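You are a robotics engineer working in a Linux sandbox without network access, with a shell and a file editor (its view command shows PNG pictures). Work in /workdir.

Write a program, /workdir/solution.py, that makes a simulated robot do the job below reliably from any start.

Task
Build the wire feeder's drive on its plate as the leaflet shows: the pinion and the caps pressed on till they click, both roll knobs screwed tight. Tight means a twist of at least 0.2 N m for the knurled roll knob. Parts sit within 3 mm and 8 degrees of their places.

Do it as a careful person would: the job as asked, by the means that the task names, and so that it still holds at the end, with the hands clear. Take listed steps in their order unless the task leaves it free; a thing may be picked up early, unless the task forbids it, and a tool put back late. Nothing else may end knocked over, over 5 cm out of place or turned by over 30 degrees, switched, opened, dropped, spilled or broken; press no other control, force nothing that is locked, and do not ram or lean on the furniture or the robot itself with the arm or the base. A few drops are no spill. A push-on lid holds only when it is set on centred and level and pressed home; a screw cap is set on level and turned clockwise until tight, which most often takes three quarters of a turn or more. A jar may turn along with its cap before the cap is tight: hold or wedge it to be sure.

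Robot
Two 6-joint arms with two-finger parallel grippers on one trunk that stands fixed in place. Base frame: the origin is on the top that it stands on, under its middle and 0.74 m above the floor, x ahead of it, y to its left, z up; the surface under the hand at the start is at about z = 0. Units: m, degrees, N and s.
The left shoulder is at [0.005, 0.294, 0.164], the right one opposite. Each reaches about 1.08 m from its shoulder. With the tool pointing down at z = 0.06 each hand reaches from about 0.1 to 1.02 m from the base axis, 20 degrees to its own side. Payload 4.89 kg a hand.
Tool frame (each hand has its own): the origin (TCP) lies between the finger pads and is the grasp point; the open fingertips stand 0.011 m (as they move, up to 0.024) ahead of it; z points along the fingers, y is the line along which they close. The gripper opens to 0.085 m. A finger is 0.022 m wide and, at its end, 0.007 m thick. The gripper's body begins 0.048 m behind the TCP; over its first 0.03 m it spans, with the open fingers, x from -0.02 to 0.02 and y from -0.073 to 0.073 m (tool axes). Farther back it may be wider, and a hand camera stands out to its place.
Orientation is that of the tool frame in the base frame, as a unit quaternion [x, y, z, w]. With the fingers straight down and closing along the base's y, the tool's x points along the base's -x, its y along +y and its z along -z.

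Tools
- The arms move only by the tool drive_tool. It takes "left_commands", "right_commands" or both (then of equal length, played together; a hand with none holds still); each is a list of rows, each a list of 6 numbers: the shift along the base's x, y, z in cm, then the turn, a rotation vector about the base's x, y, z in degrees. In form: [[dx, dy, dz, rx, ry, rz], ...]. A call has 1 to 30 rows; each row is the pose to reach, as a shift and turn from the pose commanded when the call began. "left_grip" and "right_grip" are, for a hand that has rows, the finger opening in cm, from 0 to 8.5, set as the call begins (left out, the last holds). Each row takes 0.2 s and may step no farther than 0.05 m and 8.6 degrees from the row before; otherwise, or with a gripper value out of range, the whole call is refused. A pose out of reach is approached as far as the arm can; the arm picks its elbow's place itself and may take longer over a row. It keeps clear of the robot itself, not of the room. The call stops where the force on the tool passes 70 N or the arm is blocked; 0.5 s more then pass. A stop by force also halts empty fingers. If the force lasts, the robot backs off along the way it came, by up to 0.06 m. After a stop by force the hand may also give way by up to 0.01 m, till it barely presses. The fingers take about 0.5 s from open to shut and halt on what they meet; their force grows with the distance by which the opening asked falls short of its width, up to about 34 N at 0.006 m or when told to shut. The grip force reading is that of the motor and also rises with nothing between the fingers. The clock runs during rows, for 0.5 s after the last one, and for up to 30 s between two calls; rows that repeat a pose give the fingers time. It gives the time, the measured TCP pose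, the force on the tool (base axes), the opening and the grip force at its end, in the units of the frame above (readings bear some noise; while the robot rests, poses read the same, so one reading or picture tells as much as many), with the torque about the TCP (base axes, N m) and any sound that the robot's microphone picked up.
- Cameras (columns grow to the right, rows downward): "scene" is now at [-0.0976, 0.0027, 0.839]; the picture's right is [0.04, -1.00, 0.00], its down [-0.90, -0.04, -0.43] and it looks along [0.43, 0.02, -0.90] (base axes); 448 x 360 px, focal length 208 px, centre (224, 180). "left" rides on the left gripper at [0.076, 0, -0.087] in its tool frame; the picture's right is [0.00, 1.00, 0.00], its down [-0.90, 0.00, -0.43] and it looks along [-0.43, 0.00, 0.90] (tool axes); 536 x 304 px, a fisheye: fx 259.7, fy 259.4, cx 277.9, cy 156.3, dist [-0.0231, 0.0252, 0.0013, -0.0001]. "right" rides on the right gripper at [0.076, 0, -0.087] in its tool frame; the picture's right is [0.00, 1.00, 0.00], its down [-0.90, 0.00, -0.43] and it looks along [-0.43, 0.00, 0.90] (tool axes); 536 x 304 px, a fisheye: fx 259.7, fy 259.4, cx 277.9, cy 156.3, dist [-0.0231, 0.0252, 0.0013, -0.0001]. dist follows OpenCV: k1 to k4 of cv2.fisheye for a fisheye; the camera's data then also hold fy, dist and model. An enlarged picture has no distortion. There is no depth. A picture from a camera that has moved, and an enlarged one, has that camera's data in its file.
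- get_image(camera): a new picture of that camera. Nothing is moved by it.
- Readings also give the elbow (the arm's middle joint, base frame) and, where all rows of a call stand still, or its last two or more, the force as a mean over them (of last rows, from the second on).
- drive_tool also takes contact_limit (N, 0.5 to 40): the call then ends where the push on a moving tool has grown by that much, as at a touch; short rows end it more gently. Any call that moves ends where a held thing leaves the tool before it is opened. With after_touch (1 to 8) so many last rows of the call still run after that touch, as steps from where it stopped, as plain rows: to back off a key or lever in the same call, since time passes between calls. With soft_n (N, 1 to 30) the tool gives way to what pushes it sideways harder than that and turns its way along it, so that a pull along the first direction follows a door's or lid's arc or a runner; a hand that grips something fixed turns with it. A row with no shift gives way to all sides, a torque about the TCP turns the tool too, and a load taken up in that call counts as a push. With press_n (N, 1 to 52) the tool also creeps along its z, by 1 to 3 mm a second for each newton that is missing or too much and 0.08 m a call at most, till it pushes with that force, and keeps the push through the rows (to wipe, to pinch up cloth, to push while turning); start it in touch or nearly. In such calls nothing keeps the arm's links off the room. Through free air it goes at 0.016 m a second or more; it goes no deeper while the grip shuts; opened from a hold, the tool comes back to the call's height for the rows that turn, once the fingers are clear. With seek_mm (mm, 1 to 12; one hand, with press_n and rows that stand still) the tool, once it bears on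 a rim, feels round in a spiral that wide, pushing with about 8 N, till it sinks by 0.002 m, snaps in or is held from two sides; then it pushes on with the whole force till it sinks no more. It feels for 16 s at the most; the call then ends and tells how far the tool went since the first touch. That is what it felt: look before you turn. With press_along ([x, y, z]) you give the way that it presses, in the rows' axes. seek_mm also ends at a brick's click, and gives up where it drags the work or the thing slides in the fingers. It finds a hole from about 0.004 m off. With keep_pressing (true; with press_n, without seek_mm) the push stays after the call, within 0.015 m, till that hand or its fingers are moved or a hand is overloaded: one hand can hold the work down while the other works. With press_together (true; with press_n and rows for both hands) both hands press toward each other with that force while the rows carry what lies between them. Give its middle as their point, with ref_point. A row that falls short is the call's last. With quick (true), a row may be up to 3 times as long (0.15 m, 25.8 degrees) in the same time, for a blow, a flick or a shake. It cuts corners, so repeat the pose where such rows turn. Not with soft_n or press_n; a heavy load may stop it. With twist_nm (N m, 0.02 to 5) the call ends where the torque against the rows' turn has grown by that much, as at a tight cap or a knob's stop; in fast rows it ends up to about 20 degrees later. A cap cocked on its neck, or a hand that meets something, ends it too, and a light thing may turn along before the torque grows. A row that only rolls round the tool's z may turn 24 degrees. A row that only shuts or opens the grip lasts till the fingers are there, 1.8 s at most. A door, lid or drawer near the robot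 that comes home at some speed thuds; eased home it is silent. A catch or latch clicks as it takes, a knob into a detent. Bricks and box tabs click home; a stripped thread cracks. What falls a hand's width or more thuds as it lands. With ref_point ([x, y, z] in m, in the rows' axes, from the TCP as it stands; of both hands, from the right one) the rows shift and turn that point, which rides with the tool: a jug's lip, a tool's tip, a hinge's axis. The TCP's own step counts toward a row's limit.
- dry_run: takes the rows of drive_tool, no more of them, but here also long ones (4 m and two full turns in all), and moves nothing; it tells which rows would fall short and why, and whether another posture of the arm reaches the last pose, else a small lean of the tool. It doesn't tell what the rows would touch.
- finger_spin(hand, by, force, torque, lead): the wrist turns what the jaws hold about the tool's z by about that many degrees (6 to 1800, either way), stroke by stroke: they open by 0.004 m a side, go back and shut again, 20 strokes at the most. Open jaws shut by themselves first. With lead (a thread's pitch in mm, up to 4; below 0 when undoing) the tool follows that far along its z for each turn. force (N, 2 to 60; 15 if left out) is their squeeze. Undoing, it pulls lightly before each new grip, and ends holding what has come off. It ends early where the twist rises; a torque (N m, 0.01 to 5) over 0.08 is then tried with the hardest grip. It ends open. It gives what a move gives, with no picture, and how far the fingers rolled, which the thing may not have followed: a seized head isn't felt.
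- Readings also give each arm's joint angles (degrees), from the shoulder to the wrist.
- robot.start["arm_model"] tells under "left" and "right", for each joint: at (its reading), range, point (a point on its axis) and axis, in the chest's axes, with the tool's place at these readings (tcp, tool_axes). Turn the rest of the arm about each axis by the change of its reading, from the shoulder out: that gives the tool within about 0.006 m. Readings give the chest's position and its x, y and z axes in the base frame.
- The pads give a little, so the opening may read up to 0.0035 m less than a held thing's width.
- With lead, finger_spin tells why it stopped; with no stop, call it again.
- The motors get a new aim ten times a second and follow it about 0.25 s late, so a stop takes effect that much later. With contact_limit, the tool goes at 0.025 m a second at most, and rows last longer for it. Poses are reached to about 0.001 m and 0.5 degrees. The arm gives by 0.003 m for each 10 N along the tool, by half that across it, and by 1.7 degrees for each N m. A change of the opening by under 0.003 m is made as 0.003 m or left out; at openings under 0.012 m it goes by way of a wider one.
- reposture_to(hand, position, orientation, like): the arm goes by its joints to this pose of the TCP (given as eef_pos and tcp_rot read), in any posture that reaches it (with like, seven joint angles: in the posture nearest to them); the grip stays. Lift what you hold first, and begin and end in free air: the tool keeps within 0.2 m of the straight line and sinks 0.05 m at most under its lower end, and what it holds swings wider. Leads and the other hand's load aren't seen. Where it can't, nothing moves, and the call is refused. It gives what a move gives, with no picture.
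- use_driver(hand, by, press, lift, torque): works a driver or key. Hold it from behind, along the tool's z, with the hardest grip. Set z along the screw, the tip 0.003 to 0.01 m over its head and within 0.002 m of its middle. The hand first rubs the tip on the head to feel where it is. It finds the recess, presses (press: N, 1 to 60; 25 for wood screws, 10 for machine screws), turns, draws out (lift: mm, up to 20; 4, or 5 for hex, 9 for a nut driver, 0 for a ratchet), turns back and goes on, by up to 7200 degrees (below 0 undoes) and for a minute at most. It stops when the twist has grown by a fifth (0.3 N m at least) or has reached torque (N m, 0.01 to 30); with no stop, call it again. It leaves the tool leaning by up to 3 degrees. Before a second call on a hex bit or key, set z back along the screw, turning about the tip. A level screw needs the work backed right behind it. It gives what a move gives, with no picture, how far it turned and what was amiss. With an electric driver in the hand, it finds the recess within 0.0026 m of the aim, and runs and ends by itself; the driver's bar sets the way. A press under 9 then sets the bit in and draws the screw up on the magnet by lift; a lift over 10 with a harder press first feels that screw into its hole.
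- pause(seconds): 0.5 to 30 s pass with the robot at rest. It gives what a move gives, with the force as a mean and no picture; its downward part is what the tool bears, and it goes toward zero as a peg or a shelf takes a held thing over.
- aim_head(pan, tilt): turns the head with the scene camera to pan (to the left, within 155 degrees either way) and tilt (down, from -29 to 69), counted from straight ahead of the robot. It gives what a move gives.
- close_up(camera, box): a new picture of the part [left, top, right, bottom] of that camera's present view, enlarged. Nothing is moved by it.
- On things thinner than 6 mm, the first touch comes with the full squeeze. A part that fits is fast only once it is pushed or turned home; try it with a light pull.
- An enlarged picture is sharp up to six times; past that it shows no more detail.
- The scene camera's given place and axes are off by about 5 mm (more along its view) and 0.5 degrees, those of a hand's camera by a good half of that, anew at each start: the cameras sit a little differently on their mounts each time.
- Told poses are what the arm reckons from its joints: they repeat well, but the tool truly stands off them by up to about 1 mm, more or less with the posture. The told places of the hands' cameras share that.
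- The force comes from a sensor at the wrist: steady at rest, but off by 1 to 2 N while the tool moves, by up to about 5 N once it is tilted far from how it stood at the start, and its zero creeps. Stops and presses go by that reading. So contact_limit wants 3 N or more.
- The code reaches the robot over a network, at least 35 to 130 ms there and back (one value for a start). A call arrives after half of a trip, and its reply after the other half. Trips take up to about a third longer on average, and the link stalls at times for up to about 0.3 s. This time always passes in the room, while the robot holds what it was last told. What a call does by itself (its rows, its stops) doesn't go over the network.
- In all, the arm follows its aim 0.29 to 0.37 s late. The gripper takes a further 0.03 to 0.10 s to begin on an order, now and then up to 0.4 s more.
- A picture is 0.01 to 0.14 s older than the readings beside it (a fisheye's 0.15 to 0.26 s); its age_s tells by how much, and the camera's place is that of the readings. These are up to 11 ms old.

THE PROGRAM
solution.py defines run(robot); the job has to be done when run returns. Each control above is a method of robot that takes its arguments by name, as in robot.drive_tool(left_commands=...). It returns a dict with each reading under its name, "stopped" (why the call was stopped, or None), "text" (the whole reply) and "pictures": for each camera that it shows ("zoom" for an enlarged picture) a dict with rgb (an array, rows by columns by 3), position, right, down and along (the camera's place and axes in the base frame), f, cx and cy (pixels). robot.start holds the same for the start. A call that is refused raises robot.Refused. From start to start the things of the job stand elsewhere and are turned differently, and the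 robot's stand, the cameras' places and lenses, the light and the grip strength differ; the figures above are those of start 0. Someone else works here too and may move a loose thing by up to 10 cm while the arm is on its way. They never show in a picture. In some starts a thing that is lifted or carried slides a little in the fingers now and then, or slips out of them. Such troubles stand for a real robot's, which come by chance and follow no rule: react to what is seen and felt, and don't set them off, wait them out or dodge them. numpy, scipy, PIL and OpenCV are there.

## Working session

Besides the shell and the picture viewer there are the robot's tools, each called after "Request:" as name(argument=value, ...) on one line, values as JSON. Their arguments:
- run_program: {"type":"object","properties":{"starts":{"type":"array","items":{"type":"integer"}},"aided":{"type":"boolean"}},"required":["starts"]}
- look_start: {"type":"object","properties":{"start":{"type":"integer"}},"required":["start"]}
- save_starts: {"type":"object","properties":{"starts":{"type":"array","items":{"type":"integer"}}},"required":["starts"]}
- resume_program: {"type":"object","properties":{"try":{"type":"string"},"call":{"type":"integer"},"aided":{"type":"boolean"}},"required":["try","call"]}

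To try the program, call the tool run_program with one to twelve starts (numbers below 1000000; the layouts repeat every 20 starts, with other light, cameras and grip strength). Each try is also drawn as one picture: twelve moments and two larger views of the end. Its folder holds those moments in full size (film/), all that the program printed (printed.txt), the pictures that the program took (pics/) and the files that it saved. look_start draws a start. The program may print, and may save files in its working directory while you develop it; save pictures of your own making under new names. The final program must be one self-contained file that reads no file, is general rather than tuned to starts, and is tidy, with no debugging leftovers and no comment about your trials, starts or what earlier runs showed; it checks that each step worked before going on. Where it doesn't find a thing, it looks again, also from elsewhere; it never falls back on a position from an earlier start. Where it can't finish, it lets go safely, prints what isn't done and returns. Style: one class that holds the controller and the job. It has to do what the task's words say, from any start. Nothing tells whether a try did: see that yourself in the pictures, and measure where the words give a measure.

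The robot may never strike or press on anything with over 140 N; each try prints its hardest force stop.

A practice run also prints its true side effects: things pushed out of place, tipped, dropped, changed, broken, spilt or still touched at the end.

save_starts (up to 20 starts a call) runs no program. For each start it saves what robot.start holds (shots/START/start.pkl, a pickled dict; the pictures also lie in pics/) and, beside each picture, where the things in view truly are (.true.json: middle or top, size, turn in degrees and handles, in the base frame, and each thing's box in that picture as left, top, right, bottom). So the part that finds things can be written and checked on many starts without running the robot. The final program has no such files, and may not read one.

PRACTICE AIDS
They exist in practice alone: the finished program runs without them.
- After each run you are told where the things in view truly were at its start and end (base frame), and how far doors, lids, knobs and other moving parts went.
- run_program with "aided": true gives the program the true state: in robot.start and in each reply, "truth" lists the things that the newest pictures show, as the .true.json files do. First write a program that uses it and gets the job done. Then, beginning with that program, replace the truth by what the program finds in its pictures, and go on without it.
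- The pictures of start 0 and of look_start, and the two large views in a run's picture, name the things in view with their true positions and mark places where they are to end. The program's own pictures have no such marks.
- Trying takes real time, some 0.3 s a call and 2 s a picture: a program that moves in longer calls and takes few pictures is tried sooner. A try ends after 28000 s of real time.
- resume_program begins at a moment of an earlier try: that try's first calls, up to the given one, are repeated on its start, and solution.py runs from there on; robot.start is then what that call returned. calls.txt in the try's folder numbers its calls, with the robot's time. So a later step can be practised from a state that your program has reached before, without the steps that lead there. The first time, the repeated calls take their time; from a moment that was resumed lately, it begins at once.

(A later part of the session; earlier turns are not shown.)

Request:
run_program(starts=[2000,2001,2002,2003,2004,2005,2006,2007,2008,2009])

```text
start 2000: the program ran to its end; ended at 1598 s after 694 calls; force stops 0; side effects: none; picture: runs/040_start2000/film.png
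truly, at the start (base frame, m): centre wire guide middle [0.281, -0.168, 0.014], turned -69.0 degrees; inlet wire guide middle [0.253, 0.177, 0.013], turned -120.0 degrees; outlet wire guide middle [0.177, -0.149, 0.013], turned -67.0 degrees; roll gear middle [0.207, 0.044, 0.005], turned -103.0 degrees; grooved feed roll middle [0.325, 0.233, 0.007], turned -78.0 degrees; plain pressure roll middle [0.345, 0.319, 0.007], turned -105.0 degrees; left pressure arm middle [0.379, 0.144, 0.017], turned -64.0 degrees; spring tensioner middle [0.331, 0.443, 0.012], turned -95.0 degrees; roll gear middle [0.341, -0.147, 0.005], turned -117.0 degrees; grooved feed roll middle [0.35, -0.235, 0.007], turned -75.0 degrees; plain pressure roll middle [0.358, -0.303, 0.007], turned -104.0 degrees; right pressure arm middle [0.457, -0.227, 0.017], turned -65.0 degrees; spring tensioner middle [0.464, -0.421, 0.012], turned -98.0 degrees; motor pinion middle [0.182, 0.129, 0.011], turned -85.0 degrees; knurled roll knob middle [0.177, 0.229, 0.009], turned -103.0 degrees; axle cap middle [0.438, 0.329, 0.007], turned -67.0 degrees
truly, at the end (base frame, m): centre wire guide middle [0.31, 0.0, 0.08], turned -90.0 degrees; inlet wire guide middle [0.31, 0.072, 0.079], turned -90.0 degrees; outlet wire guide middle [0.31, -0.072, 0.079], turned 90.0 degrees; roll gear middle [0.29, 0.038, 0.071], turned 166.0 degrees; grooved feed roll middle [0.29, -0.039, 0.083], turned -133.0 degrees; plain pressure roll middle [0.33, -0.038, 0.083], turned -113.0 degrees; left pressure arm middle [0.345, 0.05, 0.083], turned -89.0 degrees; spring tensioner middle [0.383, -0.082, 0.078], turned -90.0 degrees; roll gear middle [0.29, -0.038, 0.071], turned -98.0 degrees; grooved feed roll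 middle [0.29, 0.038, 0.083], turned 4.0 degrees; plain pressure roll middle [0.33, 0.037, 0.083], turned -106.0 degrees; right pressure arm middle [0.345, -0.05, 0.083], turned -90.0 degrees; spring tensioner middle [0.383, 0.082, 0.078], turned -90.0 degrees; motor pinion middle [0.268, 0.0, 0.077], turned -92.0 degrees; knurled roll knob middle [0.29, -0.038, 0.099], turned -149.0 degrees; axle cap middle [0.33, -0.038, 0.098], turned -122.0 degrees
right feed roll: it slipped out of the fingers
The wire drive is built.

start 2001: the program ran to its end; ended at 1789 s after 770 calls; force stops 0; side effects: none; picture: runs/040_start2001/film.png
truly, at the start (base frame, m): centre wire guide middle [0.273, -0.168, 0.014], turned -107.0 degrees; inlet wire guide middle [0.217, 0.223, 0.013], turned -60.0 degrees; outlet wire guide middle [0.142, -0.219, 0.013], turned -123.0 degrees; roll gear middle [0.42, 0.121, 0.005], turned -68.0 degrees; grooved feed roll middle [0.333, 0.238, 0.007], turned -88.0 degrees; plain pressure roll middle [0.315, 0.317, 0.007], turned -95.0 degrees; left pressure arm middle [0.425, 0.212, 0.017], turned -112.0 degrees; spring tensioner middle [0.362, 0.425, 0.012], turned -54.0 degrees; roll gear middle [0.346, -0.16, 0.005], turned -100.0 degrees; grooved feed roll middle [0.354, -0.257, 0.007], turned -89.0 degrees; plain pressure roll middle [0.359, -0.336, 0.007], turned -127.0 degrees; right pressure arm middle [0.435, -0.238, 0.017], turned -84.0 degrees; spring tensioner middle [0.466, -0.395, 0.012], turned -121.0 degrees; motor pinion middle [0.328, 0.145, 0.011], turned -59.0 degrees; knurled roll knob middle [0.256, 0.297, 0.009], turned -65.0 degrees; axle cap middle [0.419, 0.297, 0.007], turned -95.0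 degrees
truly, at the end (base frame, m): centre wire guide middle [0.31, 0.0, 0.08], turned -90.0 degrees; inlet wire guide middle [0.31, 0.073, 0.079], turned -90.0 degrees; outlet wire guide middle [0.31, -0.073, 0.079], turned 90.0 degrees; roll gear middle [0.29, -0.038, 0.071], turned -154.0 degrees; grooved feed roll middle [0.29, -0.038, 0.083], turned -170.0 degrees; plain pressure roll middle [0.33, -0.038, 0.083], turned 81.0 degrees; left pressure arm middle [0.345, 0.05, 0.083], turned -89.0 degrees; spring tensioner middle [0.383, -0.082, 0.078], turned -90.0 degrees; roll gear middle [0.29, 0.038, 0.071], turned -72.0 degrees; grooved feed roll middle [0.29, 0.038, 0.083], turned -97.0 degrees; plain pressure roll middle [0.33, 0.038, 0.083], turned -119.0 degrees; right pressure arm middle [0.345, -0.05, 0.083], turned -90.0 degrees; spring tensioner middle [0.383, 0.082, 0.078], turned -90.0 degrees; motor pinion middle [0.268, 0.0, 0.077], turned -42.0 degrees; knurled roll knob middle [0.29, -0.038, 0.099], turned -135.0 degrees; axle cap middle [0.33, -0.038, 0.098], turned -145.0 degrees
right feed roll: it has shifted in the fingers
The wire drive is built.

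start 2002: the program ran to its end; ended at 1726 s after 731 calls; force stops 0; side effects: none; picture: runs/040_start2002/film.png
truly, at the start (base frame, m): centre wire guide middle [0.243, -0.256, 0.014], turned -71.0 degrees; inlet wire guide middle [0.342, 0.037, 0.013], turned -101.0 degrees; outlet wire guide middle [0.214, -0.39, 0.013], turned -80.0 degrees; roll gear middle [0.427, 0.021, 0.005], turned -106.0 degrees; grooved feed roll middle [0.353, 0.144, 0.007], turned -119.0 degrees; plain pressure roll middle [0.346, 0.216, 0.007], turned -104.0 degrees; left pressure arm middle [0.447, 0.128, 0.017], turned -102.0 degrees; spring tensioner middle [0.484, 0.268, 0.012], turned -59.0 degrees; roll gear middle [0.337, -0.263, 0.005], turned -99.0 degrees; grooved feed roll middle [0.349, -0.327, 0.007], turned -96.0 degrees; plain pressure roll middle [0.331, -0.407, 0.007], turned -56.0 degrees; right pressure arm middle [0.427, -0.315, 0.017], turned -112.0 degrees; spring tensioner middle [0.357, -0.507, 0.012], turned -124.0 degrees; motor pinion middle [0.186, 0.018, 0.011], turned -77.0 degrees; knurled roll knob middle [0.171, 0.117, 0.009], turned -53.0 degrees; axle cap middle [0.452, 0.215, 0.007], turned -106.0 degrees
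truly, at the end (base frame, m): centre wire guide middle [0.31, -0.1, 0.08], turned -90.0 degrees; inlet wire guide middle [0.31, -0.027, 0.079], turned -90.0 degrees; outlet wire guide middle [0.31, -0.172, 0.079], turned 90.0 degrees; roll gear middle [0.29, -0.138, 0.071], turned -56.0 degrees; grooved feed roll middle [0.29, -0.138, 0.083], turned 171.0 degrees; plain pressure roll middle [0.33, -0.138, 0.083], turned -83.0 degrees; left pressure arm middle [0.346, -0.05, 0.083], turned -90.0 degrees; spring tensioner middle [0.383, -0.182, 0.078], turned -90.0 degrees; roll gear middle [0.29, -0.062, 0.071], turned -72.0 degrees; grooved feed roll middle [0.29, -0.062, 0.083], turned 4.0 degrees; plain pressure roll middle [0.331, -0.062, 0.083], turned -28.0 degrees; right pressure arm middle [0.345, -0.15, 0.083], turned -90.0 degrees; spring tensioner middle [0.383, -0.018, 0.078], turned -90.0 degrees; motor pinion middle [0.268, -0.1, 0.077], turned -82.0 degrees; knurled roll knob middle [0.29, -0.138, 0.099], turned -81.0 degrees; axle cap middle [0.33, -0.138, 0.098], turned -152.0 degrees
motor pinion: it is not in the fingers
right pressure roll: it slipped out of the fingers
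The wire drive is built.

start 2003: the program ran to its end; ended at 1922 s after 856 calls; force stops 0; side effects: none; picture: runs/040_start2003/film.png
truly, at the start (base frame, m): centre wire guide middle [0.206, -0.108, 0.014], turned -86.0 degrees; inlet wire guide middle [0.144, 0.213, 0.013], turned -91.0 degrees; outlet wire guide middle [0.167, -0.187, 0.013], turned -74.0 degrees; roll gear middle [0.34, 0.122, 0.005], turned -109.0 degrees; grooved feed roll middle [0.338, 0.258, 0.007], turned -108.0 degrees; plain pressure roll middle [0.201, 0.308, 0.007], turned -68.0 degrees; left pressure arm middle [0.427, 0.209, 0.017], turned -89.0 degrees; spring tensioner middle [0.456, 0.404, 0.012], turned -89.0 degrees; roll gear middle [0.323, -0.207, 0.005], turned -66.0 degrees; grooved feed roll middle [0.422, -0.133, 0.007], turned -98.0 degrees; plain pressure roll middle [0.21, -0.349, 0.007], turned -104.0 degrees; right pressure arm middle [0.433, -0.235, 0.017], turned -86.0 degrees; spring tensioner middle [0.376, -0.374, 0.012], turned -114.0 degrees; motor pinion middle [0.199, 0.123, 0.011], turned -110.0 degrees; knurled roll knob middle [0.345, 0.314, 0.009], turned -82.0 degrees; axle cap middle [0.287, 0.351, 0.007], turned -112.0 degrees
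truly, at the end (base frame, m): centre wire guide middle [0.31, 0.0, 0.08], turned -90.0 degrees; inlet wire guide middle [0.31, 0.072, 0.079], turned -90.0 degrees; outlet wire guide middle [0.31, -0.072, 0.079], turned 90.0 degrees; roll gear middle [0.29, 0.038, 0.071], turned -137.0 degrees; grooved feed roll middle [0.29, -0.038, 0.083], turned -165.0 degrees; plain pressure roll middle [0.33, -0.038, 0.083], turned -29.0 degrees; left pressure arm middle [0.345, 0.05, 0.083], turned -90.0 degrees; spring tensioner middle [0.383, -0.082, 0.078], turned -90.0 degrees; roll gear middle [0.29, -0.038, 0.071], turned 4.0 degrees; grooved feed roll middle [0.29, 0.038, 0.083], turned -76.0 degrees; plain pressure roll middle [0.331, 0.038, 0.083], turned -127.0 degrees; right pressure arm middle [0.345, -0.05, 0.083], turned -90.0 degrees; spring tensioner middle [0.383, 0.082, 0.078], turned -90.0 degrees; motor pinion middle [0.268, 0.0, 0.077], turned -118.0 degrees; knurled roll knob middle [0.29, -0.038, 0.099], turned -157.0 degrees; axle cap middle [0.33, -0.038, 0.098], turned 177.0 degrees
left roll gear: it is no longer where it was seen
inlet guide: it does not go on to its place
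right feed roll: it slipped out of the fingers
The wire drive is built.

start 2004: the program ran to its end; ended at 1689 s after 665 calls; force stops 0; side effects: none; picture: runs/040_start2004/film.png
truly, at the start (base frame, m): centre wire guide middle [0.303, -0.209, 0.014], turned -100.0 degrees; inlet wire guide middle [0.224, 0.187, 0.013], turned -112.0 degrees; outlet wire guide middle [0.216, -0.182, 0.013], turned -103.0 degrees; roll gear middle [0.334, 0.176, 0.005], turned -93.0 degrees; grooved feed roll middle [0.353, 0.27, 0.007], turned -93.0 degrees; plain pressure roll middle [0.356, 0.337, 0.007], turned -96.0 degrees; left pressure arm middle [0.44, 0.246, 0.017], turned -89.0 degrees; spring tensioner middle [0.456, 0.397, 0.012], turned -62.0 degrees; roll gear middle [0.421, -0.053, 0.005], turned -116.0 degrees; grooved feed roll middle [0.349, -0.259, 0.007], turned -91.0 degrees; plain pressure roll middle [0.328, -0.323, 0.007], turned -84.0 degrees; right pressure arm middle [0.426, -0.242, 0.017], turned -82.0 degrees; spring tensioner middle [0.343, -0.4, 0.012], turned -71.0 degrees; motor pinion middle [0.175, 0.118, 0.011], turned -122.0 degrees; knurled roll knob middle [0.214, 0.242, 0.009], turned -60.0 degrees; axle cap middle [0.298, 0.311, 0.007], turned -56.0 degrees
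truly, at the end (base frame, m): centre wire guide middle [0.31, 0.0, 0.08], turned -90.0 degrees; inlet wire guide middle [0.31, 0.072, 0.079], turned -90.0 degrees; outlet wire guide middle [0.31, -0.072, 0.079], turned 90.0 degrees; roll gear middle [0.29, -0.038, 0.071], turned -149.0 degrees; grooved feed roll middle [0.29, -0.038, 0.083], turned 179.0 degrees; plain pressure roll middle [0.33, -0.038, 0.083], turned 77.0 degrees; left pressure arm middle [0.345, 0.05, 0.083], turned -91.0 degrees; spring tensioner middle [0.383, 0.082, 0.078], turned -90.0 degrees; roll gear middle [0.29, 0.038, 0.071], turned 154.0 degrees; grooved feed roll middle [0.29, 0.037, 0.083], turned 179.0 degrees; plain pressure roll middle [0.329, 0.038, 0.083], turned -77.0 degrees; right pressure arm middle [0.345, -0.05, 0.083], turned -90.0 degrees; spring tensioner middle [0.383, -0.082, 0.078], turned -90.0 degrees; motor pinion middle [0.268, 0.0, 0.077], turned -129.0 degrees; knurled roll knob middle [0.29, -0.038, 0.099], turned -120.0 degrees; axle cap middle [0.33, -0.038, 0.098], turned -111.0 degrees
right pressure arm: it is no longer where it was seen
The wire drive is built.

start 2005: the program ran to its end; ended at 1532 s after 644 calls; force stops 0; side effects: none; picture: runs/040_start2005/film.png
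truly, at the start (base frame, m): centre wire guide middle [0.168, -0.114, 0.014], turned -102.0 degrees; inlet wire guide middle [0.265, 0.26, 0.013], turned -52.0 degrees; outlet wire guide middle [0.154, -0.169, 0.013], turned -94.0 degrees; roll gear middle [0.328, 0.146, 0.005], turned -97.0 degrees; grooved feed roll middle [0.325, 0.238, 0.007], turned -102.0 degrees; plain pressure roll middle [0.347, 0.329, 0.007], turned -70.0 degrees; left pressure arm middle [0.411, 0.223, 0.017], turned -103.0 degrees; spring tensioner middle [0.378, 0.383, 0.012], turned -86.0 degrees; roll gear middle [0.208, -0.051, 0.005], turned -81.0 degrees; grooved feed roll middle [0.343, -0.232, 0.007], turned -86.0 degrees; plain pressure roll middle [0.362, -0.312, 0.007], turned -80.0 degrees; right pressure arm middle [0.413, -0.193, 0.017], turned -94.0 degrees; spring tensioner middle [0.476, -0.417, 0.012], turned -91.0 degrees; motor pinion middle [0.149, 0.15, 0.011], turned -69.0 degrees; knurled roll knob middle [0.17, 0.283, 0.009], turned -118.0 degrees; axle cap middle [0.482, 0.327, 0.007], turned -104.0 degrees
truly, at the end (base frame, m): centre wire guide middle [0.31, 0.0, 0.08], turned -90.0 degrees; inlet wire guide middle [0.31, 0.072, 0.079], turned -90.0 degrees; outlet wire guide middle [0.31, -0.072, 0.079], turned 90.0 degrees; roll gear middle [0.29, -0.038, 0.071], turned -104.0 degrees; grooved feed roll middle [0.29, -0.038, 0.083], turned 176.0 degrees; plain pressure roll middle [0.329, -0.038, 0.083], turned -78.0 degrees; left pressure arm middle [0.345, 0.05, 0.083], turned -90.0 degrees; spring tensioner middle [0.383, -0.082, 0.078], turned -90.0 degrees; roll gear middle [0.29, 0.038, 0.071], turned -171.0 degrees; grooved feed roll middle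 [0.29, 0.038, 0.083], turned -5.0 degrees; plain pressure roll middle [0.33, 0.038, 0.083], turned 108.0 degrees; right pressure arm middle [0.345, -0.05, 0.083], turned -91.0 degrees; spring tensioner middle [0.383, 0.082, 0.078], turned -90.0 degrees; motor pinion middle [0.268, 0.0, 0.077], turned -76.0 degrees; knurled roll knob middle [0.29, -0.038, 0.099], turned -115.0 degrees; axle cap middle [0.329, -0.038, 0.098], turned -150.0 degrees
The wire drive is built.

start 2006: the program ran to its end; ended at 2537 s after 1071 calls; force stops 0; side effects: none; picture: runs/040_start2006/film.png
truly, at the start (base frame, m): centre wire guide middle [0.166, -0.113, 0.014], turned -69.0 degrees; inlet wire guide middle [0.238, 0.224, 0.013], turned -77.0 degrees; outlet wire guide middle [0.22, -0.287, 0.013], turned -76.0 degrees; roll gear middle [0.362, 0.181, 0.005], turned -94.0 degrees; grooved feed roll middle [0.318, 0.26, 0.007], turned -72.0 degrees; plain pressure roll middle [0.324, 0.34, 0.007], turned -61.0 degrees; left pressure arm middle [0.458, 0.159, 0.017], turned -97.0 degrees; spring tensioner middle [0.389, 0.419, 0.012], turned -109.0 degrees; roll gear middle [0.332, -0.186, 0.005], turned -67.0 degrees; grooved feed roll middle [0.321, -0.253, 0.007], turned -99.0 degrees; plain pressure roll middle [0.323, -0.322, 0.007], turned -99.0 degrees; right pressure arm middle [0.411, -0.204, 0.017], turned -107.0 degrees; spring tensioner middle [0.335, -0.389, 0.012], turned -96.0 degrees; motor pinion middle [0.185, 0.156, 0.011], turned -69.0 degrees; knurled roll knob middle [0.189, 0.341, 0.009], turned -86.0 degrees; axle cap middle [0.548, 0.208, 0.007], turned -81.0 degrees
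truly, at the end (base frame, m): centre wire guide middle [0.31, 0.0, 0.08], turned -90.0 degrees; inlet wire guide middle [0.31, 0.072, 0.079], turned -90.0 degrees; outlet wire guide middle [0.31, -0.072, 0.079], turned 90.0 degrees; roll gear middle [0.29, -0.038, 0.071], turned -152.0 degrees; grooved feed roll middle [0.29, -0.038, 0.083], turned -60.0 degrees; plain pressure roll middle [0.34, -0.004, 0.083], turned -137.0 degrees; left pressure arm middle [0.346, 0.051, 0.083], turned -91.0 degrees; spring tensioner middle [0.383, 0.082, 0.078], turned -90.0 degrees; roll gear middle [0.29, 0.038, 0.071], turned -8.0 degrees; grooved feed roll middle [0.29, 0.038, 0.083], turned -18.0 degrees; plain pressure roll middle [0.33, 0.039, 0.083], turned -91.0 degrees; right pressure arm middle [0.345, -0.023, 0.083], turned -125.0 degrees; spring tensioner middle [0.383, -0.082, 0.078], turned -90.0 degrees; motor pinion middle [0.268, 0.0, 0.077], turned -76.0 degrees; knurled roll knob middle [0.29, -0.038, 0.099], turned -112.0 degrees; axle cap middle [0.34, -0.004, 0.098], turned -49.0 degrees
outlet guide: it is no longer where it was seen
left pressure arm: it does not go on to its place
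left pressure arm: it slipped out of the fingers
right pressure arm: it has shifted in the fingers
right spring tensioner: it does not go on to its place
right axle cap: it does not go on to its place
right axle cap: it slipped out of the fingers
right axle cap: the fingers cannot get at it
Stopped: no axle cap is to be seen
Not done: right axle cap, left pivot cap, right pivot cap

start 2007: the program ran to its end; ended at 1782 s after 715 calls; force stops 0; side effects: none; picture: runs/040_start2007/film.png
truly, at the start (base frame, m): centre wire guide middle [0.237, -0.164, 0.014], turned -61.0 degrees; inlet wire guide middle [0.18, 0.159, 0.013], turned -83.0 degrees; outlet wire guide middle [0.177, -0.263, 0.013], turned -52.0 degrees; roll gear middle [0.329, 0.138, 0.005], turned -93.0 degrees; grooved feed roll middle [0.345, 0.228, 0.007], turned -91.0 degrees; plain pressure roll middle [0.35, 0.335, 0.007], turned -82.0 degrees; left pressure arm middle [0.411, 0.224, 0.017], turned -88.0 degrees; spring tensioner middle [0.432, 0.377, 0.012], turned -71.0 degrees; roll gear middle [0.309, -0.164, 0.005], turned -82.0 degrees; grooved feed roll middle [0.446, -0.123, 0.007], turned -122.0 degrees; plain pressure roll middle [0.355, -0.315, 0.007], turned -97.0 degrees; right pressure arm middle [0.423, -0.221, 0.017], turned -96.0 degrees; spring tensioner middle [0.431, -0.406, 0.012], turned -89.0 degrees; motor pinion middle [0.203, 0.066, 0.011], turned -118.0 degrees; knurled roll knob middle [0.156, 0.325, 0.009], turned -79.0 degrees; axle cap middle [0.293, 0.197, 0.007], turned -67.0 degrees
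truly, at the end (base frame, m): centre wire guide middle [0.31, 0.0, 0.08], turned 90.0 degrees; inlet wire guide middle [0.31, 0.073, 0.079], turned -90.0 degrees; outlet wire guide middle [0.31, -0.072, 0.079], turned 90.0 degrees; roll gear middle [0.29, 0.038, 0.071], turned -102.0 degrees; grooved feed roll middle [0.29, -0.038, 0.083], turned -171.0 degrees; plain pressure roll middle [0.331, -0.037, 0.083], turned -90.0 degrees; left pressure arm middle [0.345, 0.05, 0.083], turned -90.0 degrees; spring tensioner middle [0.383, 0.082, 0.078], turned -90.0 degrees; roll gear middle [0.29, -0.038, 0.071], turned -32.0 degrees; grooved feed roll middle [0.29, 0.038, 0.083], turned -44.0 degrees; plain pressure roll middle [0.33, 0.038, 0.083], turned -88.0 degrees; right pressure arm middle [0.345, -0.05, 0.083], turned -90.0 degrees; spring tensioner middle [0.383, -0.082, 0.078], turned -90.0 degrees; motor pinion middle [0.268, 0.0, 0.077], turned -145.0 degrees; knurled roll knob middle [0.29, -0.038, 0.099], turned 94.0 degrees; axle cap middle [0.33, 0.038, 0.098], turned -84.0 degrees
left pressure arm: it is no longer where it was seen
The wire drive is built.

start 2008: the program ran to its end; ended at 1600 s after 702 calls; force stops 0; side effects: none; picture: runs/040_start2008/film.png
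truly, at the start (base frame, m): centre wire guide middle [0.139, -0.07, 0.014], turned -127.0 degrees; inlet wire guide middle [0.172, 0.165, 0.013], turned -54.0 degrees; outlet wire guide middle [0.142, -0.125, 0.013], turned -80.0 degrees; roll gear middle [0.438, 0.045, 0.005], turned -101.0 degrees; grooved feed roll middle [0.332, 0.24, 0.007], turned -89.0 degrees; plain pressure roll middle [0.339, 0.312, 0.007], turned -66.0 degrees; left pressure arm middle [0.44, 0.22, 0.017], turned -110.0 degrees; spring tensioner middle [0.401, 0.408, 0.012], turned -116.0 degrees; roll gear middle [0.211, -0.141, 0.005], turned -124.0 degrees; grooved feed roll middle [0.319, -0.247, 0.007], turned -119.0 degrees; plain pressure roll middle [0.333, -0.338, 0.007], turned -109.0 degrees; right pressure arm middle [0.436, -0.111, 0.017], turned -127.0 degrees; spring tensioner middle [0.379, -0.419, 0.012], turned -59.0 degrees; motor pinion middle [0.325, 0.143, 0.011], turned -63.0 degrees; knurled roll knob middle [0.252, 0.304, 0.009], turned -117.0 degrees; axle cap middle [0.408, 0.302, 0.007], turned -105.0 degrees
truly, at the end (base frame, m): centre wire guide middle [0.31, 0.0, 0.08], turned -90.0 degrees; inlet wire guide middle [0.31, 0.072, 0.079], turned -90.0 degrees; outlet wire guide middle [0.31, -0.072, 0.079], turned 90.0 degrees; roll gear middle [0.29, -0.038, 0.071], turned -22.0 degrees; grooved feed roll middle [0.29, -0.038, 0.083], turned -169.0 degrees; plain pressure roll middle [0.33, -0.037, 0.083], turned -75.0 degrees; left pressure arm middle [0.345, 0.049, 0.083], turned -90.0 degrees; spring tensioner middle [0.383, 0.082, 0.078], turned -90.0 degrees; roll gear middle [0.29, 0.038, 0.071], turned -88.0 degrees; grooved feed roll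 middle [0.29, 0.038, 0.083], turned -127.0 degrees; plain pressure roll middle [0.33, 0.037, 0.083], turned -100.0 degrees; right pressure arm middle [0.345, -0.05, 0.083], turned -90.0 degrees; spring tensioner middle [0.383, -0.082, 0.078], turned -90.0 degrees; motor pinion middle [0.268, 0.0, 0.077], turned -50.0 degrees; knurled roll knob middle [0.29, -0.038, 0.099], turned 167.0 degrees; axle cap middle [0.33, 0.037, 0.098], turned -143.0 degrees
right pressure arm: it has shifted in the fingers
The wire drive is built.

start 2009: the program ran to its end; ended at 1651 s after 697 calls; force stops 0; side effects: none; picture: runs/040_start2009/film.png
truly, at the start (base frame, m): centre wire guide middle [0.218, -0.203, 0.014], turned -54.0 degrees; inlet wire guide middle [0.307, 0.232, 0.013], turned -60.0 degrees; outlet wire guide middle [0.336, -0.179, 0.013], turned -102.0 degrees; roll gear middle [0.452, 0.07, 0.005], turned -109.0 degrees; grooved feed roll middle [0.359, 0.241, 0.007], turned -94.0 degrees; plain pressure roll middle [0.353, 0.312, 0.007], turned -99.0 degrees; left pressure arm middle [0.45, 0.23, 0.017], turned -113.0 degrees; spring tensioner middle [0.499, 0.316, 0.012], turned -113.0 degrees; roll gear middle [0.474, -0.076, 0.005], turned -111.0 degrees; grooved feed roll middle [0.33, -0.253, 0.007], turned -125.0 degrees; plain pressure roll middle [0.332, -0.324, 0.007], turned -99.0 degrees; right pressure arm middle [0.444, -0.159, 0.017], turned -88.0 degrees; spring tensioner middle [0.474, -0.299, 0.012], turned -76.0 degrees; motor pinion middle [0.171, 0.155, 0.011], turned -99.0 degrees; knurled roll knob middle [0.244, 0.337, 0.009], turned -127.0 degrees; axle cap middle [0.299, 0.332, 0.007], turned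 -81.0 degrees
truly, at the end (base frame, m): centre wire guide middle [0.31, 0.0, 0.08], turned 90.0 degrees; inlet wire guide middle [0.31, 0.072, 0.079], turned -90.0 degrees; outlet wire guide middle [0.31, -0.072, 0.079], turned 90.0 degrees; roll gear middle [0.29, 0.038, 0.071], turned -168.0 degrees; grooved feed roll middle [0.29, -0.038, 0.083], turned -175.0 degrees; plain pressure roll middle [0.33, -0.039, 0.083], turned -97.0 degrees; left pressure arm middle [0.346, 0.05, 0.083], turned -90.0 degrees; spring tensioner middle [0.383, -0.082, 0.078], turned -90.0 degrees; roll gear middle [0.29, -0.038, 0.071], turned -52.0 degrees; grooved feed roll middle [0.29, 0.038, 0.083], turned -45.0 degrees; plain pressure roll middle [0.331, 0.038, 0.083], turned -91.0 degrees; right pressure arm middle [0.346, -0.051, 0.083], turned -89.0 degrees; spring tensioner middle [0.383, 0.082, 0.078], turned -90.0 degrees; motor pinion middle [0.268, 0.0, 0.077], turned -106.0 degrees; knurled roll knob middle [0.29, -0.038, 0.099], turned 170.0 degrees; axle cap middle [0.33, -0.039, 0.098], turned -137.0 degrees
left pressure arm: it is no longer where it was seen
The wire drive is built.
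```

```bash
cd /workdir && ls runs/040_start2006 runs/040_start2006/film && ls runs/040_start2006/pics | wc -l && cat runs/040_start2006/printed.txt && wc -l runs/040_start2006/calls.txt && head -5 runs/040_start2006/calls.txt
```

```text
runs/040_start2006:
calls.txt
film
film.png
pics
printed.txt
solution.py

runs/040_start2006/film:
00_0s.png
01_69s.png
02_127s.png
03_230s.png
04_369s.png
05_571s.png
06_848s.png
07_1048s.png
08_1297s.png
09_1746s.png
10_2157s.png
11_2537s.png
472
outlet guide: it is no longer where it was seen
left pressure arm: it does not go on to its place
left pressure arm: it slipped out of the fingers
right pressure arm: it has shifted in the fingers
right spring tensioner: it does not go on to its place
right axle cap: it does not go on to its place
right axle cap: it slipped out of the fingers
right axle cap: the fingers cannot get at it
Stopped: no axle cap is to be seen
Not done: right axle cap, left pivot cap, right pivot cap
1071 runs/040_start2006/calls.txt
1 2.1 s drive_tool
2 4.8 s drive_tool
3 4.9 s close_up
4 11.5 s drive_tool
5 11.6 s close_up
```

View /workdir/runs/040_start2006/film.png

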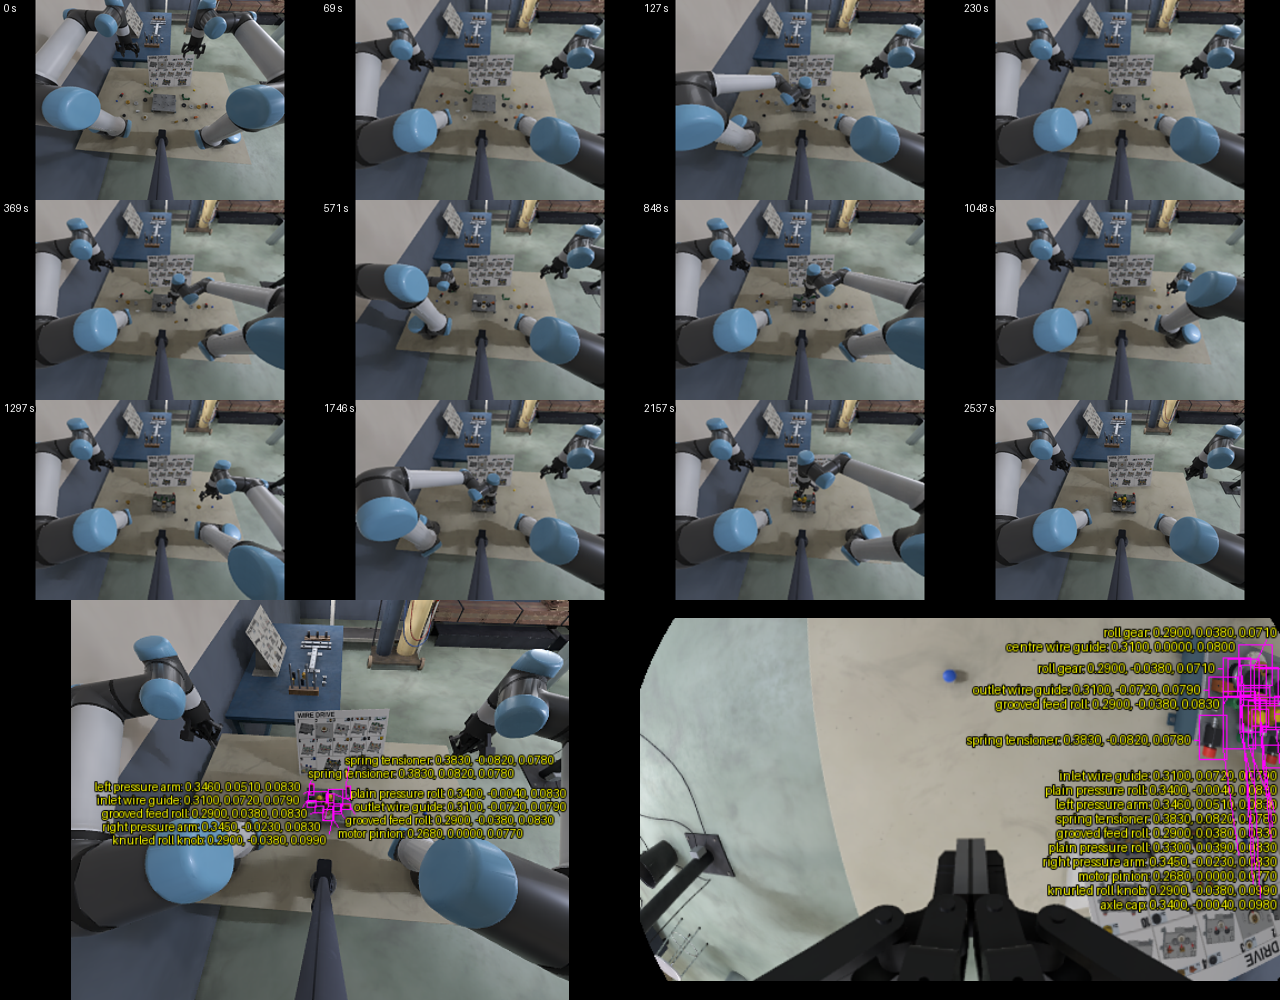

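```bash
cd /workdir && sed -n 1,420p src/control.py
```

```text
SIDE = {"left": 1, "right": -1}
OTHER = {"left": "right", "right": "left"}
OPEN = 0.085
TRAVEL_HEIGHT = 0.165
UP = np.array([0, 0, 1.0, 0, 0])
HOVER = 0.045
PICK_GAP, TIGHT_GAP, RELEASE_GAP = 0.010, 0.005, 0.0035
LEAN_LIMITS = (-65, 45)
KNOB_PITCH_MM, KNOB_TWIST = 1.25, 0.3
ATTEMPTS, REFITS = 12, 4
SHOULDER_HEIGHT, UPPER_ARM, FOREARM = 0.164, 0.425, 0.392


def stance(position, yaw, lean=0.0):
    """A tool pose as x, y, z, yaw and lean; lean tips the fingers about their closing line, away from the camera."""
    return np.r_[position, yaw, lean].astype(float)


def frame_of(target):
    return pose(target[:3], turn("z", target[3]) @ turn("y", 180 - target[4]))


def stance_of(tool, near_yaw):
    yaw = np.degrees(np.arctan2(-tool[0, 1], tool[1, 1]))
    return stance(tool[:3, 3], near_yaw + (yaw - near_yaw + 180) % 360 - 180,
                  np.degrees(np.arctan2(-tool[2, 0], -tool[2, 2])))


def lifted(target):
    """The stance, no lower than the empty hand travels."""
    return target + UP * max(0.0, TRAVEL_HEIGHT - target[2])


def divided(route, step, swing):
    """Stances along the route that lie no more than step (m) and swing (degrees) apart."""
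    points = [route[0]]
    for target in route[1:]:
        change = target - points[-1]
        count = int(np.ceil(max(np.linalg.norm(change[:3]) / step, np.hypot(*change[3:]) / swing, 0.1)))
        points += list(np.linspace(points[-1], target, count + 1)[1:])
    return np.array(points)


def righting(up):
    """The lean that brings a held part most nearly upright, given its up in the tool's axes, and the tilt left."""
    wanted = np.degrees(np.arctan2(-up[0], -up[2]))
    lean = np.clip((wanted + 190) % 360 - 190, *LEAN_LIMITS)
    return lean, np.degrees(np.arccos(np.clip(frame_of(stance((0, 0, 0), 0, lean))[2, :3] @ up, -1, 1)))


def check(condition, trouble):
    if not condition:
        raise RuntimeError(trouble)


class WireDriveBuilder:
    """Drives the robot and builds the wire drive."""

    def __init__(self, robot):
        self.robot = robot
        self.state = dict(robot.start)
        self.shoulder = {hand: np.array(robot.start["arm_model"][hand]["point"][0][:2]) for hand in SIDE}
        self.lens = {camera: view_of(picture) for camera, picture in robot.start["pictures"].items()}
        self.mount = {hand: inverse(self.tool(hand)) @ self.lens[hand].frame for hand in SIDE}
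        self.mount_error = {hand: np.zeros(6) for hand in SIDE}
        self.scene_error = pose()
        self.hand = "left"
        self.sounds = []
        self.plate = {}
        self.leaflet = []
        self.loose = []
        self.fitted = []
        self.to_fit = list(SEATS)
        self.held = None
        self.astray = None
        self.lost_at = np.array([0.2, 0])
        self.unseen = np.zeros((0, 3))
        self.eyes = []
        self.hints = []
        self.phantoms = []
        self.failed_grasps = []

    # Controller: every motion is made by the working hand while the other one is parked.

    def call(self, control, **arguments):
        reply = getattr(self.robot, control)(**arguments)
        self.state.update(reply)
        self.sounds.append(str(reply.get("heard") or ""))
        if self.held and self.opening() < 0.65 * self.held.width:
            self.held = None
            raise RuntimeError("it slipped out of the fingers")
        return reply

    def tool(self, hand=None):
        hand = hand or self.hand
        return pose(self.state[hand + "_eef_pos"], Rotation.from_quat(self.state[hand + "_tcp_rot"]).as_matrix())

    def opening(self):
        return self.state[self.hand + "_gripper_width"]

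    def here(self):
        angles = self.state[self.hand + "_joint angles"]
        return stance_of(self.tool(), SIDE[self.hand] * (angles[-1] - angles[0]))

    def heading(self, position):
        """The yaw of the arm's plane, with the wrist at this position."""
        dx, dy = position[:2] - self.shoulder[self.hand]
        return np.degrees(np.arctan2(dy, dx) + SIDE[self.hand] * np.arcsin(min(0.7, 0.134 / np.hypot(dx, dy))))

    def wrist(self, tool):
        """The middles of the three housings of the wrist, from the hand backward."""
        centre = moved(tool, (0, 0, -0.243))
        sideways = turn("z", self.heading(centre))[:, 1]
        inward = centre + 0.1 * unit(np.cross(sideways, tool[:3, 2]))
        return np.array([centre, inward, inward + 0.127 * SIDE[self.hand] * sideways])

    def stance_for(self, tool):
        return stance_of(tool, self.heading(moved(tool, (0, 0, -0.243))))

    def bench(self):
        """How far the bench stands to the side of the robot."""
        return self.plate[self.hand][:3, 3] * (0, 1, 0)

    def cramped(self, target, margin=0.0):
        """Whether the arm folds too tightly at this stance, swings out to the wall, or meets its own hand."""
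        tool, foot = frame_of(target), np.r_[self.shoulder[self.hand], 0]
        centre, inward, _ = self.wrist(tool)
        plane = flat(*foot, self.heading(centre))
        out, _, up = moved(inverse(plane), inward) - (0, 0, SHOULDER_HEIGHT)
        span = np.hypot(out, up)
        rise = np.arctan2(up, out) + np.arccos(min(1, (UPPER_ARM ** 2 + span ** 2 - FOREARM ** 2) / (2 * UPPER_ARM * span)))
        links = [(0, 0, 0), (0, 0, SHOULDER_HEIGHT), (0, -SIDE[self.hand] * 0.138, 0), UPPER_ARM * turn("y", -np.degrees(rise))[:, 0]]
        joints = moved(plane, np.cumsum(links, 0))
        limbs = np.linspace(joints[:-1], joints[1:], 12).reshape(-1, 3)
        return (span < 0.16 + margin or np.linalg.norm((centre - foot)[:2]) < 0.23 + margin or centre[0] < 0.1
                or foot[1] + (joints[3] - joints[2])[1] > self.bench()[1] + 0.6
                or cdist(moved(tool, hand_shape(round(OPEN / MM)).hull[::3]), limbs).min() < 0.096 + margin)

    def strain(self, target):
        """How far (degrees) the wrist is turned from its middle; endless where the arm cannot fold or turn so far."""
        turned = abs(target[3] - self.heading(moved(frame_of(target), (0, 0, -0.243))))
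        return np.inf if turned > 168 or self.cramped(target) else turned

    def room(self, target, opening, obstacles):
        """The clearance that hand and wrist have at this stance."""
        tool = frame_of(target)
        return min(distance(moved(tool, hand_shape(round(opening / MM)).hull), obstacles, 0.008),
                   distance(self.wrist(tool), obstacles, 0.063) - 0.055)

    def raised(self, target):
        """The stance, no lower than hand and load need to pass over the parts, the assembly and the leaflet."""
        tool = frame_of(target)
        points = [moved(tool, hand_shape(round(self.opening() / MM)).hull)]
        points += [self.wrist(tool) + (x, 0, -0.05) for x in (-0.04, 0.04)]
        points += [moved(tool @ self.held.relative, self.held.kind.corners)] if self.held else []
        points = np.vstack(points)
        floor = np.where(over_plate(self.plate[self.hand], points, 0.015), ASSEMBLY_HEIGHT + 0.01, 0.043)
        for _, leaflet in self.leaflet:
            x, y, _ = moved(inverse(leaflet), points).T
            floor = np.maximum(floor, (np.abs(x) < 0.235) * np.minimum(1.71 * (y + 0.015), 0.285))
        return target + UP * max(0.0, np.max(floor - points[:, 2]))

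    def backed(self, target, height):
        """The stance that much higher; close to the arm's foot, which bars the way up, also that much farther out."""
        out = target[:2] - self.shoulder[self.hand]
        return target + height * np.r_[unit(out) * (np.linalg.norm(out) < 0.145), 1, 0, 0]

    def eased(self, target):
        """The stance, as far ahead and inward as arm and hand need to pass the trunk and the wall."""
        ways = (target + (push * ahead, -SIDE[self.hand] * push * inward, 0, 0, 0)
                for push in np.arange(0, 0.3, 0.01) for ahead, inward in ((1, 0), (0.7, 0.7), (0, 1)))
        return next((way for way in ways if not self.cramped(way, 0.012) and self.room(way, OPEN, self.bounds()) > 0.007), target)

    def rows_to(self, targets):
        tool = self.tool()
        turns = Rotation.from_matrix([frame_of(target)[:3, :3] @ tool[:3, :3].T for target in targets])
        return np.hstack([(np.array(targets)[:, :3] - tool[:3, 3]) * 100, turns.as_rotvec(degrees=True)])

    def drive(self, rows, opening=None, **options):
        options[self.hand + "_commands"] = np.round(rows, 4).tolist()
        if opening is not None:
            options[self.hand + "_grip"] = float(np.clip(opening, 0, OPEN) * 100)
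        return self.call("drive_tool", **options)

    def move(self, *route, opening=None, step=0.035, **options):
        """Moves through the stances; false if the hand was stopped or fell short."""
        points = list(divided([self.here(), *route], step, 7.5)[1:])
        while points:
            batch, points = points[:22], points[22:]
            reply = self.drive(self.rows_to(batch + ([] if points else batch[-1:])), opening, **options)
            if reply["stopped"] or np.linalg.norm(self.here()[:3] - batch[-1][:3]) > 0.006:
                return False
        return True

    def travel(self, target, opening=None):
        """Goes to the stance over everything that stands in between."""
        corners = [self.here(), target] if self.held else [self.here(), lifted(self.here()), lifted(target), target]
        line, signs = divided(corners, 0.03, 7), (1, -SIDE[self.hand], 1, 1, 1)
        for cleared in (self.eased, self.raised):
            line += maximum_filter1d([(cleared(way) - way) * signs for way in line], 3, axis=0) * signs
        arrived = self.move(*line, target, opening=opening)
        almost = not self.state["stopped"] and np.linalg.norm(self.here()[:3] - target[:3]) < 0.03
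        if not (arrived or almost and self.move(target)):
            self.unfold()
            raise RuntimeError("the hand was held up on its way")

    def unfold(self):
        """Gets the arm out of a tight spot: up, and then by its joints into a plain posture."""
        self.move(self.here() + UP * max(0.03, 0.28 - self.here()[2]), contact_limit=20)
        self.call("reposture_to", hand=self.hand, position=(self.bench() + (0.36, SIDE[self.hand] * 0.2, 0.33)).tolist(),
                  orientation=[0, 1, 0, 0], like=[30, 0, 0, 90, 90, 90, 30])

    def settle(self, target):
        for _ in range(3):
            error = np.abs(self.here() - target)
            if np.all(error < (0.2 * MM, 0.2 * MM, 0.8 * MM, 0.3, 0.3)):
                break
            self.move(target)

    def feel_down(self, target):
        """Goes down to the stance till something is touched; gives how far above it the hand stopped."""
        self.move(target - UP * MM, step=0.003, contact_limit=6)
        return self.here()[2] - target[2]

    def press(self, force, **options):
        self.drive(np.zeros((8, 6)), press_n=force, press_along=[0, 0, -1], **options)

        self.drive(np.zeros((3, 6)), opening)

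    def reaches(self, *targets):
        """Whether the arm can take up these stances in turn, well clear of the leaflet."""
        route = [self.here()]
        for target in targets:
            above = self.backed(target, HOVER)
            if self.cramped(above) or min(self.room(way, OPEN, self.leaflet) for way in (above, lifted(above))) < 0.007:
                return False
            route += [*map(self.eased, divided([lifted(route[-1]), lifted(above)], 0.2, 45)), above, target]
        rows = self.rows_to(route[1:])
        for before, row in zip(rows[:-1, 3:], rows[1:, 3:]):
            row[:] = min((row + laps * unit(row) for laps in (-360, 0, 360)), key=lambda way: np.linalg.norm(way - before))
        return "every row is in reach" in self.robot.dry_run(**{self.hand + "_commands": rows.tolist()})["text"]

    def park(self):
        place = stance((0.40, SIDE[self.hand] * 0.42, 0.33), 0)
        if np.linalg.norm(self.here()[:3] - place[:3]) > 0.01:
            (self.travel if self.plate else self.move)(place)

    def work_with(self, hand):
        if hand != self.hand:
            self.park()
            self.hand = hand

    def nearer_hand(self, point):
        return min(SIDE, key=lambda hand: np.linalg.norm(point[:2] - self.shoulder[hand]) - 0.1 * (hand == self.hand))

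    # Seeing

    def close_up(self, point, size):
        """An enlarged picture from the hand's camera that shows about size (m) round the point."""
        lens, error = self.lens[self.hand], self.mount_error[self.hand]
        camera = nudged(self.tool() @ self.mount[self.hand], error)
        height, width = lens.rgb.shape[:2]
        half = int(np.clip(lens.focal[0] * np.arctan(size / 2 / np.linalg.norm(point - camera[:3, 3])),
                           width / 12, height / 2))
        u, v = np.clip(pixels(lens, point, camera), half, (width - half, height - half)).astype(int).tolist()
        reply = self.robot.close_up(camera=self.hand, box=[u - half, v - half, u + half, v + half])
        view = view_of(reply["pictures"]["zoom"])
        view.told, view.frame = view.frame, nudged(view.frame, error)
        view.robot = [(hand_shape(round(self.opening() / MM)), self.tool())]
        return view

    def scene_view(self, centre, half_x, half_y):
        """An enlarged picture of a level rectangle from the head's camera."""
        lens = self.lens["scene"]
        size = np.array(lens.rgb.shape[1::-1])
        corners = pixels(lens, [np.add(centre, (x, y, 0)) for x in (-half_x, half_x) for y in (-half_y, half_y)])
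        half = min(0.5, np.max(np.ptp(corners, axis=0) / size) / 2) * size
        middle = np.clip((corners.min(0) + corners.max(0)) / 2, half, size - half)
        reply = self.robot.close_up(camera="scene", box=np.r_[middle - half, middle + half].astype(int).tolist())
        view = view_of(reply["pictures"]["zoom"])
        view.frame = self.scene_error @ view.frame
        for hand, side in SIDE.items():
            arm = flat(*self.shoulder[hand], 0, -side * self.state[hand + "_joint angles"][0])
            view.robot.append((upper_arm_shape(side, moved(inverse(arm), self.state[hand + "_elbow"])[::2] / MM), arm))
        return view

    def facing(self, point, yaw, lean, range_):
        """The stance from which the hand's camera looks straight at the point from that far."""
        camera = frame_of(stance((0, 0, 0), yaw, lean)) @ self.mount[self.hand]
        return stance(point - camera[:3, 2] * range_ - camera[:3, 3], yaw, lean)

    def fitted_bodies(self, but=None):
        return [(seat.kind.body, self.plate[self.hand] @ seat.frame) for seat in self.fitted if seat is not but]

    def assembly(self, but=None):
        return [(PLATE, self.plate[self.hand]), (PLATE_STAND, self.plate[self.hand])] + self.fitted_bodies(but)

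    def bounds(self):
        return [(MAST, pose()), (WALL, pose(self.bench()))] + [(ARM_FOOT, flat(*foot, 0)) for foot in self.shoulder.values()]

    def fixtures(self):
        return self.assembly() + self.bounds() + self.leaflet

    def obstacles(self, but=None):
        return self.fixtures() + [(TABLE, pose())] + [(part.kind.body, part.frame) for part in self.loose if part is not but]

    def find_fixtures(self):
        """Finds the plate and the leaflet, and how the cameras truly sit."""
        for hand in SIDE:
            self.hand = hand
            self.park()
        for tilt, reach, half in ((None, 0.16, 0.3), (64, 0.24, 0.36), (56, 0.3, 0.45)):
            if tilt:
                self.call("aim_head", pan=0, tilt=tilt)
                self.lens["scene"] = view_of(self.robot.get_image(camera="scene")["pictures"]["scene"])
            seen, quality = find_plate(self.scene_view((0.42, 0, 0.08), 0.27, half), reach)
            if quality > 0.35:
                break
        check(quality > 0.35, "the plate was not found")
        self.plate = {hand: seen for hand in SIDE}
        for hand in SIDE:
            self.work_with(hand)
            self.calibrate(self.plate[OTHER[hand]])
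        self.park()
        plate = self.plate[self.hand]
        self.scene_error = plate @ inverse(seen)
        self.leaflet = [(LEAFLET_STAND, find_leaflet(self.scene_view(moved(plate, (0, 0.24, 0.05)), 0.2, 0.38), plate))]

    def calibrate(self, plate):
        """Finds the plate as this arm reckons it and the true seat of its camera, from several sides."""
        views, matches = [], []
        for yaw, lean, range_ in ((0, -22, 0.25), (50, 0, 0.23), (-30, 18, 0.21), (-110, 0, 0.23)):
            self.travel(self.facing(plate[:3, 3], yaw * SIDE[self.hand], lean, range_), OPEN)
            view = self.close_up(plate[:3, 3], 0.22)
            frame, quality = fit_plate(view, plate)
            if quality > 0.42:
                plate = plate if views else flat(*frame[:2, 3], PLATE_HEIGHT, yaw_of(frame))
                views.append(view)
                matches.append(find_edges(view, PLATE, frame, 0.7 * MM))
        check(len(views) > 1, "the hand's camera does not see the plate")

        def residuals(values):
            frame, mount, sways = nudged(plate, values[:6]), values[6:12], values[12:].reshape(-1, 6)
            return np.concatenate([misfit(match, frame, nudged(nudged(view.told, mount), sway))
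                                   for match, view, sway in zip(matches, views, sways)])

        spread = np.r_[0.01, 0.01, 0.002, 0.002, 0.002, 0.05, 0.004, 0.004, 0.008, [0.008] * 3,
                       ([0.0002] * 3 + [0.0004] * 3) * len(views)]
        values, weights = np.zeros(len(spread)), np.concatenate([match.weight for match in matches])
        for noise in (3, 1, 0.3, 0.15):
            values = solve(residuals, weights, values, spread, noise * MM)
        self.plate[self.hand], self.mount_error[self.hand] = nudged(plate, values[:6]), values[6:12]

    def observe(self, view):
        """Brings the list of loose parts up to date with a view; gives the view with its guesses at the part that is astray."""
        view, assembly = coarser(view, landing(view, view.centre, 0), 0.8 * MM), self.assembly()
        view.in_sight = bench_pixels(view, self.bench()) & ~grown(silhouette(view, self.bounds() + self.leaflet), 1)
        view.bench = view.in_sight & ~grown(silhouette(view, assembly), 1)
        if view.bench.sum() < 500:
            return None
        view.labels, view.outlines = colour_labels(view), outline_masks(view, assembly)
        upright = list(spot_standing(view, self.fixtures()))
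        fallen = list(spot_fallen(view, assembly, self.astray)) if self.astray else []
        view.guesses = sorted((part for part in upright + fallen if part.kind is self.astray), key=lambda part: -part.score)
        for part in view.guesses:
            part.score -= 0.12 * sum(close_to(part, point, 0.02) for point in self.phantoms)
        for part in fallen:
            part.score -= 0.1
        likely = [part for part in upright + fallen if part.score > (0.23 if part.kind is self.astray else 0.42)]
        likely = distinct(sorted(likely, key=lambda part: -part.score), view.frame[:3, 3])
        found = [part for part in likely if part.score > 0.42]
        self.hints += likely[len(found):]
        uncovered = view.bench & ~silhouette(view, [(part.kind.body, part.frame) for part in found if not standing(part)])
        hidden_parts = [part for part in self.loose
                        if shown(view, view.bench if part.kind is self.astray else uncovered, part.kind, part.frame) < 0.97]
        self.loose = distinct(sorted(found + hidden_parts, key=lambda part: -part.score - 0.2 * any(part is new for new in found)))
        self.unseen = self.unseen[~on_mask(view, ~grown(~view.bench, 22), self.unseen)]
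        return view

    def look_at(self, point, along=(0, 0, 0)):
        """Looks round a point with the nearer hand's camera, from a fresh side from which little of it is hidden."""
        self.work_with(self.nearer_hand(point))
        point = np.r_[point[:2], (PLATE_HEIGHT + 0.02) * over_plate(self.plate[self.hand], point, -0.004)]
        patch = point + np.vstack([ring((0, 0, 2), radius, count=12) for radius in (20, 40)]) * MM
        outward = np.degrees(np.arctan2(*(point[:2] - self.shoulder[self.hand])[::-1]))
        fixtures, choices = self.fixtures(), []
        for yaw, lean in product(range(-160, 161, 40), (12, 0, -12, -28, -45)):
            target = self.facing(point, outward + yaw, lean, 0.29)
            if np.isfinite(self.strain(target)):
                eye = (frame_of(target) @ self.mount[self.hand])[:3, 3]
                stale = sum(np.exp(-np.sum((eye - earlier) ** 2) / 0.09 ** 2) for earlier in self.eyes[-3:])
                cost = hidden(patch, eye, fixtures).mean() + 0.4 * stale - abs(unit(eye - point) @ along)
                choices.append((cost + abs(yaw) / 2000 + abs(lean + 12) / 1000, target, eye))
        for _, target, eye in sorted(choices, key=lambda choice: choice[0])[:25]:
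            if self.room(target, OPEN, fixtures) > 0.007 and self.reaches(target):
                self.eyes.append(eye)
                self.travel(target, OPEN)
                return self.observe(self.close_up(point, 0.28))
        return None

    def survey(self, enough):
        """Looks over the bench from the head, then with the hands where that is hidden, till enough is found."""
        spots, fixtures = np.mgrid[0.04:0.67:0.02, -0.56:0.57:0.02, 0:1].reshape(3, -1).T + self.bench(), self.fixtures()
        tiles = np.mgrid[0.22:0.5:0.25, -0.42:0.5:0.28, 0:1].reshape(3, -1).T + self.bench()
        self.unseen = spots = spots[[distance([spot + (0, 0, 0.01)], fixtures) > 0.012 for spot in spots]]
        self.park()
        for tile in sorted(tiles, key=lambda tile: np.linalg.norm(tile[:2] - self.lost_at)):
            if not enough():
                self.observe(self.scene_view(tile, 0.15, 0.17))
        for _ in range(2):
            for x in (-0.05, 0.05):
                if self.astray and not enough():
                    self.look_at(moved(self.plate[self.hand], (x, 0, 0)))
            for _ in range(4):
                if self.hints and not enough():
                    self.examine(middle_of(max(self.hints, key=lambda hint: hint.score)))
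            for _ in range(16):
```

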